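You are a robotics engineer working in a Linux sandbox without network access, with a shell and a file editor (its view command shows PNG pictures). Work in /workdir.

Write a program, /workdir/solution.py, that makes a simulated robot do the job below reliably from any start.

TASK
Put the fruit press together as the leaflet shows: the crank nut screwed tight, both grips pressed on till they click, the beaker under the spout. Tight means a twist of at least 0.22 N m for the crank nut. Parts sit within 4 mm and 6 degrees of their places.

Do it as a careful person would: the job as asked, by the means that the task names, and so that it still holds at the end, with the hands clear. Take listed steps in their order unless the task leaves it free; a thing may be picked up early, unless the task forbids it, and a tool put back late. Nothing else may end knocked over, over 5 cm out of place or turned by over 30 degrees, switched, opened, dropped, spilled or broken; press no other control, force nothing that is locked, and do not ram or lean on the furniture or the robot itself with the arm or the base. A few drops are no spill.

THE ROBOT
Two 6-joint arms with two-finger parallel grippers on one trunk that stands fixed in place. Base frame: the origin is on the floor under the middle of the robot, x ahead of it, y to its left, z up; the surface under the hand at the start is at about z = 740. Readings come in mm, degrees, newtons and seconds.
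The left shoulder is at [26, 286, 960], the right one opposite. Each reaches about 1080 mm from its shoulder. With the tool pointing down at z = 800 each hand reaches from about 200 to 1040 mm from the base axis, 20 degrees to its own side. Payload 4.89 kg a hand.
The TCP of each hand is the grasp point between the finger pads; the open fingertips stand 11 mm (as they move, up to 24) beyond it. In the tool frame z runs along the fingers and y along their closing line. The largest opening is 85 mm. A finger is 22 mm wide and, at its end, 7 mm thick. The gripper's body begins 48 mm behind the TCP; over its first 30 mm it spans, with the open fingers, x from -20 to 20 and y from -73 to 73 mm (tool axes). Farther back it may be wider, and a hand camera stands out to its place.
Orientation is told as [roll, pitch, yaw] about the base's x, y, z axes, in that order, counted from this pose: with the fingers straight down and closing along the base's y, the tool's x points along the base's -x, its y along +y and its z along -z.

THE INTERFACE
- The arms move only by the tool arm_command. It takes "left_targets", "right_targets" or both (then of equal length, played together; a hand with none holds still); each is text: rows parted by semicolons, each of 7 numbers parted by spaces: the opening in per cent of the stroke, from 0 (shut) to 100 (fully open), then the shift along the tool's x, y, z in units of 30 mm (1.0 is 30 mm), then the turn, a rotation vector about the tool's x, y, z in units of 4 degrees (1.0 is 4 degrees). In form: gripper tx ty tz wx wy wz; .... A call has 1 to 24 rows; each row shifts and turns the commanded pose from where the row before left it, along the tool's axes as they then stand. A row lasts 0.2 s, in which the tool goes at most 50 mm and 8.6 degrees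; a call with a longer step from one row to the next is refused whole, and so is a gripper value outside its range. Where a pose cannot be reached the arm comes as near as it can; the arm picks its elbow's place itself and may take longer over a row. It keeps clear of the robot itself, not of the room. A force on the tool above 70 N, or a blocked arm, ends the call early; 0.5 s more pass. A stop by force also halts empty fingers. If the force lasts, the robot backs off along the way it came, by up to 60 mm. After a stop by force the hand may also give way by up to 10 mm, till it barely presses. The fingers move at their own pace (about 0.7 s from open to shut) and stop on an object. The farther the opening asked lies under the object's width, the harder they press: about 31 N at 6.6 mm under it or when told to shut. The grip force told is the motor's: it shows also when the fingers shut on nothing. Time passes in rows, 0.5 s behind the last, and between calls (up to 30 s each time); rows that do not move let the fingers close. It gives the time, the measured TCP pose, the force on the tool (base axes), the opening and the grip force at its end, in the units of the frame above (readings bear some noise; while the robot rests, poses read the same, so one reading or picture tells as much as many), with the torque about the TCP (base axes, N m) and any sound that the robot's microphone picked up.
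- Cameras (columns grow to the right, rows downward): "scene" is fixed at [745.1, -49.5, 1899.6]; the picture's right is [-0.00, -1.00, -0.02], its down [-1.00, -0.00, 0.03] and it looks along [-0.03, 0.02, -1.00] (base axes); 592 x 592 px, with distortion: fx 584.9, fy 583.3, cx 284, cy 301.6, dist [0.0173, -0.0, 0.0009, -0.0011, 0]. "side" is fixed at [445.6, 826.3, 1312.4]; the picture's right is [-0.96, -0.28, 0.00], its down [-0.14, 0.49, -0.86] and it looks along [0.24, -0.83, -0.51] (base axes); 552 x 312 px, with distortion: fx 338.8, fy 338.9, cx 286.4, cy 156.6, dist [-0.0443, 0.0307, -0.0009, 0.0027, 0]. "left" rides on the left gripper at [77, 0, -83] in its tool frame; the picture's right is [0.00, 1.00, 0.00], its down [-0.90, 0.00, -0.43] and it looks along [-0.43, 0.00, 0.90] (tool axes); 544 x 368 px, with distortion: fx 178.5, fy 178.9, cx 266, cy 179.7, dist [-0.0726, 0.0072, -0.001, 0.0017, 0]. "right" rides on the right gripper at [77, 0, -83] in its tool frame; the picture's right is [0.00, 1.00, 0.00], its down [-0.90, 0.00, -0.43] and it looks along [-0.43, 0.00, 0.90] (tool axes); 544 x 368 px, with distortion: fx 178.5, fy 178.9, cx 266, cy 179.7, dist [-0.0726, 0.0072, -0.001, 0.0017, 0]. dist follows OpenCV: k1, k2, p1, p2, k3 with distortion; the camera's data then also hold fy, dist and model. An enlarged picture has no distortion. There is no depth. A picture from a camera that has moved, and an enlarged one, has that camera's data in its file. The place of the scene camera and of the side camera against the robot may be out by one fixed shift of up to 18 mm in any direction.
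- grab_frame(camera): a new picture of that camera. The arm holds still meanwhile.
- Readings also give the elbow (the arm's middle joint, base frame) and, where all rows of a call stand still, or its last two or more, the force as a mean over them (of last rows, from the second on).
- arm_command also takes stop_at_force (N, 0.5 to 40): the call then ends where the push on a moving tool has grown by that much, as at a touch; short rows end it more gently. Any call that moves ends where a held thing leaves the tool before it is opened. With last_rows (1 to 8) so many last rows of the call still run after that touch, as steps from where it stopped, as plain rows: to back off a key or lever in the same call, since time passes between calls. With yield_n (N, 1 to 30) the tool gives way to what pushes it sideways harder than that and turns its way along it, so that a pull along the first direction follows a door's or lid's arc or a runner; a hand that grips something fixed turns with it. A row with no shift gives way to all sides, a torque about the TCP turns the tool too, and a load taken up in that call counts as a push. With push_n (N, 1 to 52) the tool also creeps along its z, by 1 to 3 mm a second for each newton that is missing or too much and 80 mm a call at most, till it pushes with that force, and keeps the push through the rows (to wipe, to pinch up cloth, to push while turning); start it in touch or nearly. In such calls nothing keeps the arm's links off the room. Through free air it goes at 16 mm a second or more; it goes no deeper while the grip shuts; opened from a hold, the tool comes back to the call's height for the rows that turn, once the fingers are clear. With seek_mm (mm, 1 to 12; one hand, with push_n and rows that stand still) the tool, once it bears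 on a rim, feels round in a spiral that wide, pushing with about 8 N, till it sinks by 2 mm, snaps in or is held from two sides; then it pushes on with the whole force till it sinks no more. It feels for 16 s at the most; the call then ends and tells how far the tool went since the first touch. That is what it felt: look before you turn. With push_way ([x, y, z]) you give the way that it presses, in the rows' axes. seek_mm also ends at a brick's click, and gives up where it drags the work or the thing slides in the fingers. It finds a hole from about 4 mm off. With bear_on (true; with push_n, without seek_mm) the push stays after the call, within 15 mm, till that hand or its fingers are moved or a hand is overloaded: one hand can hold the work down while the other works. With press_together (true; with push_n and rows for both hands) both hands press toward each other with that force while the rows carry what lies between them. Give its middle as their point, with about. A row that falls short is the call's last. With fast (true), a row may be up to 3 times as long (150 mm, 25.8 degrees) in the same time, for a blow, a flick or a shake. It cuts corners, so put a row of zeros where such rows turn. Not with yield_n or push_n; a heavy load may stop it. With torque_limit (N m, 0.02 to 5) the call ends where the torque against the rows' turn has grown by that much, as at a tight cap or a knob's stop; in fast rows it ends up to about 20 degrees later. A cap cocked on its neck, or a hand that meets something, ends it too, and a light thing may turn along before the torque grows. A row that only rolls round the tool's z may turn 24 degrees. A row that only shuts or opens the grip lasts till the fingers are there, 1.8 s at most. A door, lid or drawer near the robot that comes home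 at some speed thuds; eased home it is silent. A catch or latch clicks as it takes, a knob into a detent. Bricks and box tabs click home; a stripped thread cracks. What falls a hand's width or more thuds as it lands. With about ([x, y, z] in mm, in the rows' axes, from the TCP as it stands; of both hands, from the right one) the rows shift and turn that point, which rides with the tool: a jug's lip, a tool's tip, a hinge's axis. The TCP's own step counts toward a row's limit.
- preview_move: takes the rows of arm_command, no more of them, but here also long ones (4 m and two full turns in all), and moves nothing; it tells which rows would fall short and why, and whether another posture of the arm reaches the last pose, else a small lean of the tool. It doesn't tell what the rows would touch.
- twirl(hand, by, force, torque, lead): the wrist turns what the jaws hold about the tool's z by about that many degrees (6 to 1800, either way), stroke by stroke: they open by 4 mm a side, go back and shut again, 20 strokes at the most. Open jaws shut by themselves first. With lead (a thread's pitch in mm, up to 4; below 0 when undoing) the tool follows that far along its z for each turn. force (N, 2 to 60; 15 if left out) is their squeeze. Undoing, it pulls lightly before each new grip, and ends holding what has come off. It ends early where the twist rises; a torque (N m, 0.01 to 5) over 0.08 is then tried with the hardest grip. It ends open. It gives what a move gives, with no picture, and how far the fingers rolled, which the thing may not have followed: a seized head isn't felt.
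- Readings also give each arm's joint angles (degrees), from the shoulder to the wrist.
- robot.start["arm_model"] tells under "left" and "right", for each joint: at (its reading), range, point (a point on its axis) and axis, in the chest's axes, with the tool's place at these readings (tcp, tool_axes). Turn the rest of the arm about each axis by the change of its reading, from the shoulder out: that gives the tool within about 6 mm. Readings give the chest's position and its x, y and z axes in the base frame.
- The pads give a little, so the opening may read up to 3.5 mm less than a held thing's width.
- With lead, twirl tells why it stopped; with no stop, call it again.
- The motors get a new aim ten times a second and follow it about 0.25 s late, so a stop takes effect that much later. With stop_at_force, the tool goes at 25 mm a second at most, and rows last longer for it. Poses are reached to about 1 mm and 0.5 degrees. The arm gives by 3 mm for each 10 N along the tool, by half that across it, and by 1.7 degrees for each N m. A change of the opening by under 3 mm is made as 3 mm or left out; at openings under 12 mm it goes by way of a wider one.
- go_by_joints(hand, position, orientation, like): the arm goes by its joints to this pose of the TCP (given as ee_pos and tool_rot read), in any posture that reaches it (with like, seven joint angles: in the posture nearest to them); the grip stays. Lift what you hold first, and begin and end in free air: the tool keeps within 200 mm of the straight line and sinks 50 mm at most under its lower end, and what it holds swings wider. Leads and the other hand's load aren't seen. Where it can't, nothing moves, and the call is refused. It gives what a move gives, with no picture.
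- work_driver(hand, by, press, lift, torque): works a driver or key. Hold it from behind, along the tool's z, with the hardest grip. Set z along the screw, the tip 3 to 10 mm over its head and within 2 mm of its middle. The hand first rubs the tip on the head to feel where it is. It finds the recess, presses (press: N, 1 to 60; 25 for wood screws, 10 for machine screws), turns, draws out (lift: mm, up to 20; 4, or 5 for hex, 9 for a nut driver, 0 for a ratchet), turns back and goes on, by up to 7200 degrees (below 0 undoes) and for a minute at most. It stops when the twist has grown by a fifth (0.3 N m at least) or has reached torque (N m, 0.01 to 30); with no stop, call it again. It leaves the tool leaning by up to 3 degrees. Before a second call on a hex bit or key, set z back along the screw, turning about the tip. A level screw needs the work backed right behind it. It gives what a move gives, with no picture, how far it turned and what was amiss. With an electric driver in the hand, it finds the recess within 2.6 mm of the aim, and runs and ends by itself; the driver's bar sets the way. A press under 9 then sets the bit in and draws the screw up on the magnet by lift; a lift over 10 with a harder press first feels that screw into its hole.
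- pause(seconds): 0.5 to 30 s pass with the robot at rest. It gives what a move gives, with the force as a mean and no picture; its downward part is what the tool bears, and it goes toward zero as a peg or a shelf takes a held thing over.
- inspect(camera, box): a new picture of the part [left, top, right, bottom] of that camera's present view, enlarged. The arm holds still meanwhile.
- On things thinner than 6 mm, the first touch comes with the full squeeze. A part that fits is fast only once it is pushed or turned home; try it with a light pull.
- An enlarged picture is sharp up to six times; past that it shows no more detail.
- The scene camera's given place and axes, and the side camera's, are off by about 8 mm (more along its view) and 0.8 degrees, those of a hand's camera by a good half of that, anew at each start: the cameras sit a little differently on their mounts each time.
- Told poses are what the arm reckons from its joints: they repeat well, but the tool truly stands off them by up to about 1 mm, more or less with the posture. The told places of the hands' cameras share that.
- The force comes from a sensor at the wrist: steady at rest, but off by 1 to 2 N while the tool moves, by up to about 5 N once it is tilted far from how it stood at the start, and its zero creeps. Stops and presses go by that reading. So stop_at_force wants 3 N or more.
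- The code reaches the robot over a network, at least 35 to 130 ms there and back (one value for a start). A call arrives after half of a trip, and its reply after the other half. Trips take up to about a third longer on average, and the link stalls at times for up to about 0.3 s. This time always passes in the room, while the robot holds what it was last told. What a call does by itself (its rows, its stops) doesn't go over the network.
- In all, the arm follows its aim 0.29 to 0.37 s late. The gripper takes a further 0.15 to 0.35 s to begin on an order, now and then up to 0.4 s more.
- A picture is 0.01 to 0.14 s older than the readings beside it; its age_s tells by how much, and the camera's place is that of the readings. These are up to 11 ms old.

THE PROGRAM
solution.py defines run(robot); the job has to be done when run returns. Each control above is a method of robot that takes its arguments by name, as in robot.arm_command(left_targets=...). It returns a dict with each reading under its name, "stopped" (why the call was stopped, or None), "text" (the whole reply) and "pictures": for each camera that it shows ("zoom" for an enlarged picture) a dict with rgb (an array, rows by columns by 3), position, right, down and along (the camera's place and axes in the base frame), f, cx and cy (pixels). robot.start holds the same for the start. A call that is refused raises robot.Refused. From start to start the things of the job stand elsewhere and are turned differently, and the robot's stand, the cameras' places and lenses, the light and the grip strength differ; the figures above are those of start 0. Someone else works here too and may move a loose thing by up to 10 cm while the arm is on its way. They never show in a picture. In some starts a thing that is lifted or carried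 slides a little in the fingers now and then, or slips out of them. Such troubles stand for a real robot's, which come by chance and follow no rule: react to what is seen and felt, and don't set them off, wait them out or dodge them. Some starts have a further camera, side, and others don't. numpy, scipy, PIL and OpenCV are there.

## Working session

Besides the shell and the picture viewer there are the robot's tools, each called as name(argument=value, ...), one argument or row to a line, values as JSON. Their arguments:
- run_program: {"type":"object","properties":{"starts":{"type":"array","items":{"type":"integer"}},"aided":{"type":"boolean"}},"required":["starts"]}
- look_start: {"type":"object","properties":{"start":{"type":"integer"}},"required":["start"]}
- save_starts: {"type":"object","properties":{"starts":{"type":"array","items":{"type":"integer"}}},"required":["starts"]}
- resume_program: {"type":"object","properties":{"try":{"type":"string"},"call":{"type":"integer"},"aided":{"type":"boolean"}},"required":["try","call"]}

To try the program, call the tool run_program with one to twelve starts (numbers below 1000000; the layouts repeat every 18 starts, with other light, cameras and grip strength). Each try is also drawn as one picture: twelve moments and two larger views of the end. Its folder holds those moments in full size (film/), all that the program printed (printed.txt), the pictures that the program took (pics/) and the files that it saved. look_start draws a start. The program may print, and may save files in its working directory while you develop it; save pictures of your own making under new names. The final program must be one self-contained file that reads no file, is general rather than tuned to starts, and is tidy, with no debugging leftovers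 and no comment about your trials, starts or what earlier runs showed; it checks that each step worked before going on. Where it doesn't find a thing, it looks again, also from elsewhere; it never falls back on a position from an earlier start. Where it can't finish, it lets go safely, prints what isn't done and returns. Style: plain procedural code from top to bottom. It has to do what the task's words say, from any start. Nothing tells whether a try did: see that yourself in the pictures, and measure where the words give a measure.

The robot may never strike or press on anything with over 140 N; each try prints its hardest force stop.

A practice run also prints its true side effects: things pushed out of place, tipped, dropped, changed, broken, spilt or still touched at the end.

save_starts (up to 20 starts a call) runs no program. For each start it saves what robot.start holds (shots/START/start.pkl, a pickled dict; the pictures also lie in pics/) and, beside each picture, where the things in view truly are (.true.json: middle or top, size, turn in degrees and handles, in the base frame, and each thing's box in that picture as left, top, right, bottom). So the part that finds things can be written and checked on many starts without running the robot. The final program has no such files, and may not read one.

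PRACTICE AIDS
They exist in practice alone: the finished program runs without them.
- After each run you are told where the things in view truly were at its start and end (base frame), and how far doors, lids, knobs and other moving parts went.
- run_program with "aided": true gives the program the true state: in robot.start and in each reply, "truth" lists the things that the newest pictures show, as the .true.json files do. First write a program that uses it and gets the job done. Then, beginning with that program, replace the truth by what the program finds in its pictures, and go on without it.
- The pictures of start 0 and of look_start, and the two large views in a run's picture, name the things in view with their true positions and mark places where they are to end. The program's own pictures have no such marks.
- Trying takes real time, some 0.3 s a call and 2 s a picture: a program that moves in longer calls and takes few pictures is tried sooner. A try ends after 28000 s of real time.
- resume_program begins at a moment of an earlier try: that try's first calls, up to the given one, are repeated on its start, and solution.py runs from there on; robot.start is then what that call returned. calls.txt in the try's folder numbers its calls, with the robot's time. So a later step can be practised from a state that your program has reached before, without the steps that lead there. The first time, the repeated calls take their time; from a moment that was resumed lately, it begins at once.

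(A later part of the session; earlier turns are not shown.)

```bash
cd /workdir; cat src/45_calibrate.py src/50_edges.py src/55_fit.py src/60_shapes.py
```

```text
# ---------------------------------------------------------------- true mounting of the cameras

def meeting_points(eyes, directions, track):
    """For each track, the point nearest to all of its rays."""
    d = unit(directions)
    across = np.eye(3) - d[:, :, None] * d[:, None, :]
    A, b = np.zeros((track.max() + 1, 3, 3)) + 1e-9 * np.eye(3), np.zeros((track.max() + 1, 3, 1))
    np.add.at(A, track, across)
    np.add.at(b, track, across @ eyes[:, :, None])
    return np.linalg.solve(A, b)[:, :, 0]


def feature_tracks(views):
    """Sightings of spots that show in three views or more: view number, pixel and spot number of each."""
    sift, matcher = cv2.SIFT_create(1000, contrastThreshold=0.02, enable_precise_upscale=True), cv2.BFMatcher()
    found = [sift.detectAndCompute(cv2.cvtColor(view.rgb, cv2.COLOR_RGB2GRAY), None) for view in views]
    seen_in = np.concatenate([np.full(len(keys), i) for i, (keys, _) in enumerate(found)])
    pixels = np.array([key.pt for keys, _ in found for key in keys])
    first, links = np.searchsorted(seen_in, range(len(views))), []
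    for i, j in itertools.combinations(range(len(views)), 2):
        if min(len(found[i][0]), len(found[j][0])) < 10:
            continue
        matches = matcher.knnMatch(found[i][1], found[j][1], k=2)
        good = np.array([(first[i] + m.queryIdx, first[j] + m.trainIdx) for m, n in matches if m.distance < 0.7 * n.distance])
        if len(good) < 8:
            continue
        normal = unit(np.cross(rays(views[i], pixels[good[:, 0]]), rays(views[j], pixels[good[:, 1]])))
        miss = normal @ (views[j].eye - views[i].eye)
        links += list(good[(np.abs(miss) < 40) & (np.abs(miss - np.median(miss)) < 6)])
    if not links:
        raise Setback("the cameras see nothing in common")
    graph = sparse.coo_matrix((np.ones(len(links)), np.transpose(links)), shape=(len(pixels),) * 2)
    track = sparse.csgraph.connected_components(graph, directed=False)[1]
    count = np.bincount(track)
    views_count = np.bincount(np.unique(np.c_[track, seen_in], axis=0)[:, 0])
    keep = ((count >= 3) & (count == views_count))[track]
    return seen_in[keep], pixels[keep], np.unique(track[keep], return_inverse=True)[1]


def calibrate(views):
    """Bundle adjustment: find how each camera really sits, such that the rays to the same spots meet."""
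    seen_in, pixels, track = feature_tracks(views)
    cameras = sorted({view.camera for view in views})
    owner = np.array([cameras.index(view.camera) for view in views])
    doubt = [[5, 5, 9] + [0.5] * 3 if camera in HANDS else [15] * 3 + [1] * 3 for camera in cameras]
    doubt = np.ravel(doubt + [[0.2] * 3 + [0.03] * 3 if view.camera in HANDS else [0.01] * 6 for view in views])
    f = np.array([view.f for view in views])[seen_in, None]
    sight = np.c_[(pixels - np.array([view.centre for view in views])[seen_in]) / f, np.ones(len(f))]
    values = np.zeros(len(doubt))
    for tolerance in (8, 4, 2, 1, 1, 0.7, 0.7, 0.7):
        parts = values.reshape(-1, 6)
        poses = np.array([view.told @ twist(parts[k] + own) for view, k, own in zip(views, owner, parts[len(cameras):])])[seen_in]
        R, eyes = poses[:, :3, :3], poses[:, :3, 3]
        spots = meeting_points(eyes, np.einsum("nij,nj->ni", R, sight), track)
        p = np.einsum("nji,nj->ni", R, spots[track] - eyes)
        depth = np.maximum(p[:, 2:], 50)
        miss = f * (p[:, :2] / depth - sight[:, :2])
        worst = np.zeros(len(spots))
        np.maximum.at(worst, track, np.linalg.norm(miss, axis=1))
        trust = (np.abs(spots[track, 2] - 860) < 190) / (1 + (worst[track] / tolerance / 2) ** 2) / tolerance
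        lens = np.concatenate([np.broadcast_to(np.eye(2), (len(p), 2, 2)), -(p[:, :2] / depth)[:, :, None]], 2) * (f / depth * trust[:, None])[:, :, None]
        by_view = np.concatenate([-lens, np.radians(np.cross(lens, p[:, None]))], 2)
        J = np.zeros((len(p), 2, len(parts), 6))
        J[np.arange(len(p)), :, owner[seen_in]] = J[np.arange(len(p)), :, len(cameras) + seen_in] = by_view
        J, by_spot = J.reshape(len(p), 2, -1), lens @ R.transpose(0, 2, 1)
        spot_block, mixed = np.zeros((len(spots), 3, 3)) + 1e-6 * np.eye(3), np.zeros((len(spots), 3, len(values)))
        np.add.at(spot_block, track, by_spot.transpose(0, 2, 1) @ by_spot)
        np.add.at(mixed, track, by_spot.transpose(0, 2, 1) @ J)
        J = (J - by_spot @ np.linalg.solve(spot_block, mixed)[track]).reshape(-1, len(values))
        normal = J.T @ J + np.diag(doubt**-2.0)
        values -= np.linalg.solve(normal, J.T @ (miss * trust[:, None]).ravel() + values / doubt**2)
    for camera, v in zip(cameras, values.reshape(-1, 6)):
        state.trim[camera] = twist(v)
    for view in views:
        seat(view)
    spread = np.sqrt(np.diag(np.linalg.inv(normal))).reshape(-1, 6)
    return max(spread[cameras.index(hand), :3].max() for hand in HANDS if hand in cameras)


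# ---------------------------------------------------------------- edges in pictures

BINS = 12
ANGLE_WEIGHT = 3.5


def robot_depth(view):
    """For each pixel of a picture, how far off the robot's own body is; infinite where it does not show."""
    height, breadth = view.rgb.shape[:2]
    sight = unit(rays(view, np.mgrid[1.5:breadth:4, 1.5:height:4].T)).astype(np.float32)
    body = view.body[np.linalg.norm(view.body[:, :3] - view.eye, axis=1) > view.body[:, 3] + 28]
    offset = (body[:, :3] - view.eye).astype(np.float32)
    along = sight @ offset.T
    chord = along**2 - ((offset**2).sum(1) - (body[:, 3] + 1.5) ** 2).astype(np.float32)
    depth = np.where((chord > 0) & (along > 0), along - np.sqrt(np.abs(chord)), np.inf).min(2, initial=np.inf)
    return cv2.resize(depth, (breadth, height), interpolation=cv2.INTER_NEAREST)


def study(view):
    """Find the sharp colour edges of a view to a fraction of a pixel, and index them by place and direction."""
    if hasattr(view, "tree"):
        return view
    image = cv2.GaussianBlur(view.rgb.astype(np.float32), (0, 0), 0.9)
    image = np.log(image + 30)
    grey = image.mean(2, keepdims=True)
    image = grey + 1.4 * (image - grey)
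    gx, gy = (cv2.Scharr(image, -1, *order) / 32 for order in ((1, 0), (0, 1)))
    xx, xy, yy = (gx * gx).mean(2), (gx * gy).mean(2), (gy * gy).mean(2)
    strength = np.sqrt((xx + yy) / 2 + np.hypot((xx - yy) / 2, xy))
    angle = 0.5 * np.arctan2(cv2.GaussianBlur(2 * xy, (0, 0), 1.2), cv2.GaussianBlur(xx - yy, (0, 0), 1.2))
    nx, ny = np.cos(angle), np.sin(angle)
    rows, columns = np.indices(strength.shape, np.float32)
    beside = {k: cv2.remap(strength, columns + k * nx, rows + k * ny, cv2.INTER_LINEAR, borderMode=cv2.BORDER_REPLICATE) for k in (-3, -1, 1, 3)}
    view.depth = robot_depth(view)
    view.masked = np.isfinite(view.depth)
    peak = (strength >= beside[1]) & (strength > beside[-1])
    sharp = strength - np.minimum(beside[3], beside[-3]) / 2 - (beside[3] + beside[-3]) / 4
    peak &= sharp > 0.3 * strength
    weak, strong = peak & (sharp > 0.0045), peak & (sharp > 0.011)
    labels, _ = ndimage.label(weak, np.ones((3, 3)))
    kept = (np.bincount(labels[strong], minlength=labels.max() + 1) >= 3) & (np.bincount(labels.ravel()) >= 7)
    edge = weak & kept[labels]
    offset = 0.5 * (beside[1] - beside[-1])[edge] / (2 * strength - beside[1] - beside[-1])[edge]
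    view.normals = np.c_[nx[edge], ny[edge]]
    view.cells = np.nonzero(edge)
    view.edges = np.c_[columns[edge], rows[edge]] + offset[:, None] * view.normals
    view.angles = angle[edge] % np.pi
    view.tree = cKDTree(edge_keys(view.edges, view.angles))
    view.claimed = np.zeros(len(view.edges), bool)
    map_edges(view)
    return view


def map_edges(view):
    """For each direction, a half-size map of how near the unclaimed edges are, less the mean round about."""
    blur, maps = max(1.2, 1.25 * view.scale), []
    for k in range(BINS):
        alike = (np.abs((view.angles - k * np.pi / BINS + np.pi / 2) % np.pi - np.pi / 2) < 1.1 * np.pi / BINS) & ~view.claimed
        free = np.ones(view.masked[::2, ::2].shape, np.uint8)
        free[view.cells[0][alike] // 2, view.cells[1][alike] // 2] = 0
        close = np.exp(-np.minimum(cv2.distanceTransform(free, cv2.DIST_L2, 3), 50) / blur)
        maps.append(close - cv2.blur(close, (int(10 * blur) | 1,) * 2))
    view.pull = np.where(view.masked[::2, ::2], -128, np.rint(100 * np.array(maps))).astype(np.int8)


def edge_keys(pixels, angles):
    return np.c_[pixels, ANGLE_WEIGHT * np.cos(2 * angles), ANGLE_WEIGHT * np.sin(2 * angles)]



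# ---------------------------------------------------------------- fitting shapes to edges
# A shape's outline is a table with one row for each short piece of edge: point, direction and the normals of its two faces.
# The flank of a round body is given by a point on its axis, with its radius and flare in the last two columns.

def edge_rows(a, b, face_a, face_b, pitch):
    a, b = np.asarray(a, float), np.asarray(b, float)
    count = max(1, int(round(np.linalg.norm(b - a) / pitch)))
    points = a + (b - a) * ((np.arange(count) + 0.5) / count)[:, None]
    return np.c_[points, np.tile(np.r_[unit(b - a), face_a, face_b, 0, 0], (count, 1))]


def prism(corners, low, high, pitch=5.0, sides=True):
    """Outline of an upright prism on an anticlockwise polygon; without sides, of its top alone."""
    corners = np.c_[corners, np.zeros(len(corners))]
    normals = unit(np.cross(np.roll(corners, -1, 0) - corners, Z))
    rows = []
    for a, b, before, normal in zip(corners, np.roll(corners, -1, 0), np.roll(normals, 1, 0), normals):
        rows.append(edge_rows(a + high * Z, b + high * Z, Z, normal, pitch))
        if sides:
            rows += [edge_rows(a + low * Z, b + low * Z, -Z, normal, pitch), edge_rows(a + low * Z, a + high * Z, before, normal, pitch)]
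    return np.vstack(rows)


def rectangle(x, y):
    return np.array([[x, y], [-x, y], [-x, -y], [x, -y]], float)


def ring(radius, z, face_a=(0, 1), face_b=(0, 1), pitch=4.0):
    """Outline of a circle whose faces have these normals (outward, upward)."""
    angles = np.linspace(0, 2 * np.pi, int(np.clip(2 * np.pi * radius / pitch, 10, 72)), endpoint=False)
    out = np.c_[np.cos(angles), np.sin(angles), 0 * angles]
    return np.c_[out * radius + z * Z, np.cross(Z, out), out * face_a[0] + face_a[1] * Z, out * face_b[0] + face_b[1] * Z, 0 * out[:, :2]]


def lathe(profile, pitch=4.0):
    """Outline of a turned shape, from its profile of (radius, height) corners, bottom to top."""
    profile = np.array(profile, float)
    normals = unit(np.diff(profile, axis=0)[:, ::-1] * [1, -1])
    rows = [ring(r, z, before, after, pitch) for (r, z), before, after in zip(profile[1:], normals, normals[1:]) if before @ after < 0.6]
    for (r0, z0), (r1, z1), side in [(a, b, side) for a, b in zip(profile, profile[1:]) for side in (-1, 1) if b[1] - a[1] > 3]:
        rows.append(edge_rows(z0 * Z, z1 * Z, X, -X, pitch))
        rows[-1][:, 12], rows[-1][:, 13] = side * np.interp(rows[-1][:, 2], [z0, z1], [r0, r1]), side * (r1 - r0) / (z1 - z0)
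    return np.vstack(rows)


def placed_outline(T, outline):
    turned = outline[:, :12].reshape(-1, 4, 3) @ T[:3, :3].T
    turned[:, 0] += T[:3, 3]
    return np.c_[turned.reshape(-1, 12), outline[:, 12:]]


def shape_of(outline, solids):
    """A shape: its outline, the solids that fill it, points all over it, and its measures."""
    points = np.vstack([outline[:, :3] + outline[:, 12:13] * side for side in (X, Y)])
    middle, half = (points.max(0) + points.min(0)) / 2, (points.max(0) - points.min(0)) / 2
    grid = np.stack(np.meshgrid(*[np.linspace(-h, h, int(min(h, 60) / 2) + 2) for h in half]), -1).reshape(-1, 3) + middle
    skin = np.unique(np.vstack([points, grid[distance(solids, grid) < 0.1]]), axis=0)
    coarse = skin[np.unique(np.round(skin / 16), axis=0, return_index=True)[1]]
    return Record(outline=np.random.default_rng(0).permutation(outline), solids=solids, middle=middle, half=np.round(half),
                  skin=skin, balls=np.c_[coarse, np.full(len(coarse), 5.0)], reach=np.linalg.norm(points, axis=1).max())


def hidden(points, eye, solids):
    """Which points lie behind one of the solids, seen from the eye."""
    sight, blocked = unit(eye - points), np.zeros(len(points), bool)
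    offset = np.reshape([s.pose[:3, 3] for s in solids], (-1, 1, 3)) - points
    nearest, reach = (offset * sight).sum(2), np.reshape([s.reach for s in solids], (-1, 1))
    close = (reach**2 - (offset**2).sum(2) + nearest**2 > 0) & (nearest > -reach)
    for k in np.flatnonzero(close.any(1)):
        s, which = solids[k], np.flatnonzero(close[k] & ~blocked)
        p, d = apply(s.back, points[which]), sight[which] @ s.pose[:3, :3] + 1e-9
        low, high = (-s.half + 0.6 - p) / d, (s.half - 0.6 - p) / d
        enter, leave = np.minimum(low, high).max(1, initial=1.0), np.maximum(low, high).min(1)
        through = leave > enter
        if s.bore is not None and through.any():
            stops = p[:, None, :2] + d[:, None, :2] * (enter[:, None] + np.outer(leave - enter, np.arange(9) / 8))[:, :, None]
            radii = np.hypot(stops[..., 0], stops[..., 1])
            through &= (radii.min(1) < s.half[0] - 0.6) & (radii.max(1) > s.bore + 0.6)
        blocked[which] = through
    return blocked


def in_sight(view, points):
    """Which points are inside a picture and not behind the robot."""
    height, breadth = view.depth.shape
    column, row = np.rint(np.clip(project(view, points), 0, [breadth - 1, height - 1])).astype(int).T
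    inside = (row > 2) & (row < height - 3) & (column > 2) & (column < breadth - 3)
    return inside & (np.linalg.norm(points - view.eye, axis=1) < view.depth[row, column])


def pixel_size(view, point):
    return np.linalg.norm(point - view.eye) / view.f


def showing(views, point, spare=0.0):
    """The views in which a point appears."""
    halves = [np.array(view.rgb.shape[1::-1]) / 2 for view in views]
    return [study(view) for view, half in zip(views, halves) if np.all(np.abs(project(view, point) - half) < half + spare / pixel_size(view, point))]


def visible(shape, T, view, solids):
    """Points and directions, in the shape's own frame, of the pieces of its outline that a view should show."""
    rows, eye = shape.outline, apply(inv(T), view.eye)
    side, sight = unit(np.cross(Z, eye)), unit(eye - rows[:, :3])
    facing = ((rows[:, 6:9] * sight).sum(1) > 0) | ((rows[:, 9:12] * sight).sum(1) > 0)
    rows = rows[facing & (np.abs((rows[:, 3:6] * sight).sum(1)) < 0.96)]
    pieces = np.c_[rows[:, :3] + rows[:, 12:13] * side, rows[:, 3:6] + rows[:, 13:] * side]
    pieces = pieces[in_sight(view, apply(T, pieces[:, :3]))]
    pieces = pieces[~hidden(pieces[:, :3], eye, shape.solids)]
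    return pieces[~hidden(apply(T, pieces[:, :3]), view.eye, near(solids, T[:3, 3], 200 + shape.reach))]


def misfits(view, T, pieces, reach):
    """For pieces of edge: normals in the picture, pixel offsets to the nearest like edge (inf if none), and its number."""
    pixels = project(view, apply(T, pieces[:, :3]))
    normals = unit((project(view, apply(T, pieces[:, :3] + pieces[:, 3:])) - pixels)[:, ::-1] * [-1, 1])
    index = view.tree.query(edge_keys(pixels, np.arctan2(normals[:, 1], normals[:, 0])), distance_upper_bound=reach + 2.2)[1]
    index = np.minimum(index, len(view.edges) - 1)
    offset = view.edges[index] - pixels
    alike = (np.abs((view.normals[index] * normals).sum(1)) > 0.93) & (np.linalg.norm(offset, axis=1) < reach + 1.5)
    return normals, np.where(alike, (offset * normals).sum(1), np.inf), index


def refine(shape, T, views, solids=(), reaches=(4, 3, 2, 1.5, 1, 1, 0.7), stiffness=(0.02,) * 6):
    """Shift and turn a shape until its outline lies on the edges of all views. Stiffness holds its own axes back."""
    views = showing(views, T[:3, 3], shape.reach)
    for step, reach in enumerate(reaches):
        if step % 4 == 0:
            seen = [visible(shape, T, view, solids) for view in views]
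        normal, pull = np.diag(np.array(stiffness, float)), np.zeros(6)
        for view, pieces in zip(views, seen):
            size = pixel_size(view, T[:3, 3])
            normals, offset, _ = misfits(view, T, pieces, max(1.5 * reach / size, 1.5))
            points, normals, offset = (v[np.isfinite(offset)] for v in (pieces[:, :3], normals, offset))
            p = apply(view.back @ T, points)
            gradient = np.c_[normals, -(normals * p[:, :2]).sum(1) / p[:, 2]] * view.f / p[:, 2:] @ (view.back @ T)[:3, :3]
            J = np.c_[gradient, np.radians(np.cross(points, gradient))]
            weight = 1 / (1 + (offset / max(0.6 * reach / size, 0.6)) ** 2) ** 2
            normal += J.T @ (J * weight[:, None])
            pull += J.T @ (offset * weight)
        T = T @ twist(np.linalg.solve(normal, pull))
    return T


def support(shape, T, views, solids=(), claim=False, least=300):
    """The share of the shape's visible outline that lies on unclaimed edges; it is less if under least pieces show."""
    hits, counts = [0.0], [0]
    for view in showing(views, T[:3, 3], shape.reach):
        _, offset, index = misfits(view, T, visible(shape, T, view, solids), 2.5)
        size = pixel_size(view, T[:3, 3])
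        hits.append(np.exp(-0.5 * (offset / max(0.9, 0.6 / size)) ** 2) @ ~view.claimed[index])
        counts.append(len(offset))
        owned = index[np.abs(offset) < max(1.5, 1 / size)]
        if claim and len(owned):
            gap, owner = cKDTree(view.tree.data[owned]).query(view.tree.data, distance_upper_bound=3.5 / size)
            close = np.flatnonzero(np.isfinite(gap))
            owner = owned[owner[close]]
            view.claimed[close] |= np.abs(((view.edges[close] - view.edges[owner]) * view.normals[owner]).sum(1)) < 1.2
    return sum(hits) / max(sum(counts) + 10, min(1.4 * len(shape.outline), least))


# ---------------------------------------------------------------- the parts, each in its own frame with z along its axis

HOME = np.eye(4)
FLOOR, SOCKET_TOP, SOCKET_RADIUS, SPINDLE_TOP, RING_PLACE, PIN_PLACE = 66.0, 84.0, 65.0, 213.0, 130.0, 52.0


def turned_part(profile, solids, rings=()):
    return shape_of(np.vstack([lathe(profile)] + [ring(*r) for r in rings]), solids)


def press_shape():
    decagon = np.array([apply(turn(Z, 18 + 36 * k), X)[:2] for k in range(10)]) / np.cos(np.radians(18))
    foot = np.array([[-75, -80], [72, -80], [162, -28], [162, 28], [72, 80], [-75, 80]], float)
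    outline = [lathe([(0, FLOOR), (91.2, FLOOR), (91.2, 78), (86, 78), (86, FLOOR)]), prism(56.5 * decagon, 0, FLOOR, sides=False),
               prism(foot, 0, 5.5, sides=False), lathe([(7, FLOOR), (7, 122)]), ring(3.75, SPINDLE_TOP, pitch=1.5)]
    outline += [placed_outline(turn(Z, 36 * k) @ shift(SOCKET_RADIUS, 0, 0), prism(rectangle(8.3, 17.9), FLOOR, SOCKET_TOP, sides=False)) for k in range(10)]
    outline += [placed_outline(shift(RING_PLACE, 0, 0), ring(r, z)) for r, z in ((26, 9.7), (23.2, 9))]
    solids = [tube(HOME, 91.5, 58, FLOOR), tube(HOME, 91.5, FLOOR, 78, 86), tube(HOME, 75, FLOOR, SOCKET_TOP, 57), tube(HOME, 7, FLOOR, SPINDLE_TOP),
              box(shift(-1.5, 0, 3), [73.5, 80, 3]), box(shift(116, 0, 3), [46, 28, 3]), tube(shift(RING_PLACE, 0, 0), 26, 6, 10, 23),
              box(shift(102, 0, 66), [12, 4.5, 4.5]), box(shift(117, 0, 62), [4.5, 4.5, 7])]
    for side in (-1, 1):
        solids += [box(shift(117, 54 * side, 3) @ turn(Z, -30 * side) @ shift(0, -24 * side, 0), [52, 24, 3])]
        solids += [tube(shift(x, 55 * side, 0), 10, 6, 58) for x in (-42, 42)]
    return shape_of(np.vstack(outline), solids)


def board_shape():
    outline, solids = [prism(rectangle(175, 430), -12, 0, 12, sides=False)], [box(shift(0, 0, -6), [175, 430, 6])]
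    for x, y in itertools.product((-140, -68), range(142, 400, 62)):
        outline += [placed_outline(shift(x, y, 0), prism(rectangle(a, b), 0, 16, 7, sides=False)) for a, b in ((11, 21.5), (7, 17.5))]
        solids += [box(shift(x + side, y, 8), [2.5, 21.5, 8]) for side in (-8.5, 8.5)] + [box(shift(x, y + side, 8), [11, 2.5, 8]) for side in (-19, 19)]
    return shape_of(np.vstack(outline), solids)


def stave_shape():
    ends, flanks = (prism(rectangle(15.3, 4.8), -54.8, 54.8, pitch) for pitch in (3, 6))
    return shape_of(np.vstack([ends[ends[:, 5] == 0], flanks[flanks[:, 5] > 0]]), [box(HOME, [15.5, 5, 55])])


def crank_shape():
    outline, solids = [lathe([(0, 0), (16, 0), (16, 26), (7, 26), (7, 24)])], [tube(HOME, 16, 0, 26, 7), box(shift(0, 0, 9), [PIN_PLACE, 5, 5])]
    for T in (HOME, turn(Z, 180)):
        pin = T @ shift(PIN_PLACE, 0, 0)
        outline += [placed_outline(pin, lathe([(0, 4), (11, 4), (11, 14), (0, 14)])), placed_outline(pin, ring(2.8, 26))]
        outline += [placed_outline(T, edge_rows([16, 5 * side, z], [42, 5 * side, z], Y * side, Z * np.sign(z - 9), 4)) for side in (-1, 1) for z in (4, 14)]
        solids += [tube(pin, 11, 4, 14), tube(pin, 4, 14, 26)]
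    return shape_of(np.vstack(outline), solids)


PRESS, BOARD = press_shape(), board_shape()
BOARD_UNDER_PRESS = turn(Z, 180) @ shift(-50, 0, 0)
SHAPES = {
    "disc": turned_part([(0, 0), (54, 0), (54, 6), (16, 6), (16, 20), (9.5, 20), (7.5, 18)], [tube(HOME, 54, 0, 6, 7.5), tube(HOME, 16, 6, 20, 7.5)],
                        [(r, 6) for r in (23.2, 24.8, 32.2, 33.8, 40.2, 41.8, 48.2, 49.8)]),
    "plate": turned_part([(0, 0), (54, 0), (54, 8), (21, 8), (21, 26), (9.5, 26), (7.5, 24)], [tube(HOME, 54, 0, 8, 7.5), tube(HOME, 21, 8, 26, 7.5)]),
    "block": turned_part([(0, 0), (24, 0), (24, 36), (9.7, 36), (7.7, 34)], [tube(HOME, 24, 0, 36, 7.5)], [(7.7, 34)]),
    "stave": stave_shape(),
    "hoop": turned_part([(74, 0), (77.3, 0), (77.3, 19), (64, 19), (64, 15)], [tube(HOME, 77.3, 0, 19, 73), tube(HOME, 77.3, 15, 19, 64)]),
    "washer": turned_part([(0, 0), (20, 0), (20, 10), (9.7, 10), (7.7, 8)], [tube(HOME, 20, 0, 10, 7.5)], [(7.7, 8)]),
    "crank": crank_shape(),
    "grip": shape_of(np.vstack([lathe([(0, 0), (10, 0), (10, 11.5), (11.6, 26), (10.4, 34), (4, 38.5), (0, 38.5)], 3), ring(4, 0, (0, -1), (0, -1))]),
                     [tube(HOME, 10, 0, 16, 4), tube(HOME, 11.4, 16, 33), tube(HOME, 7, 33, 38.5)]),
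    "beaker": turned_part([(0, 0), (22, 0), (22.5, 40), (20.3, 40), (19.5, 3), (0, 3)], [tube(HOME, 22.3, 0, 40, 20), tube(HOME, 22, 0, 3)]),
}
COUNTS = {"disc": 1, "plate": 1, "block": 2, "stave": 10, "hoop": 1, "washer": 1, "crank": 1, "grip": 2, "beaker": 1}
```

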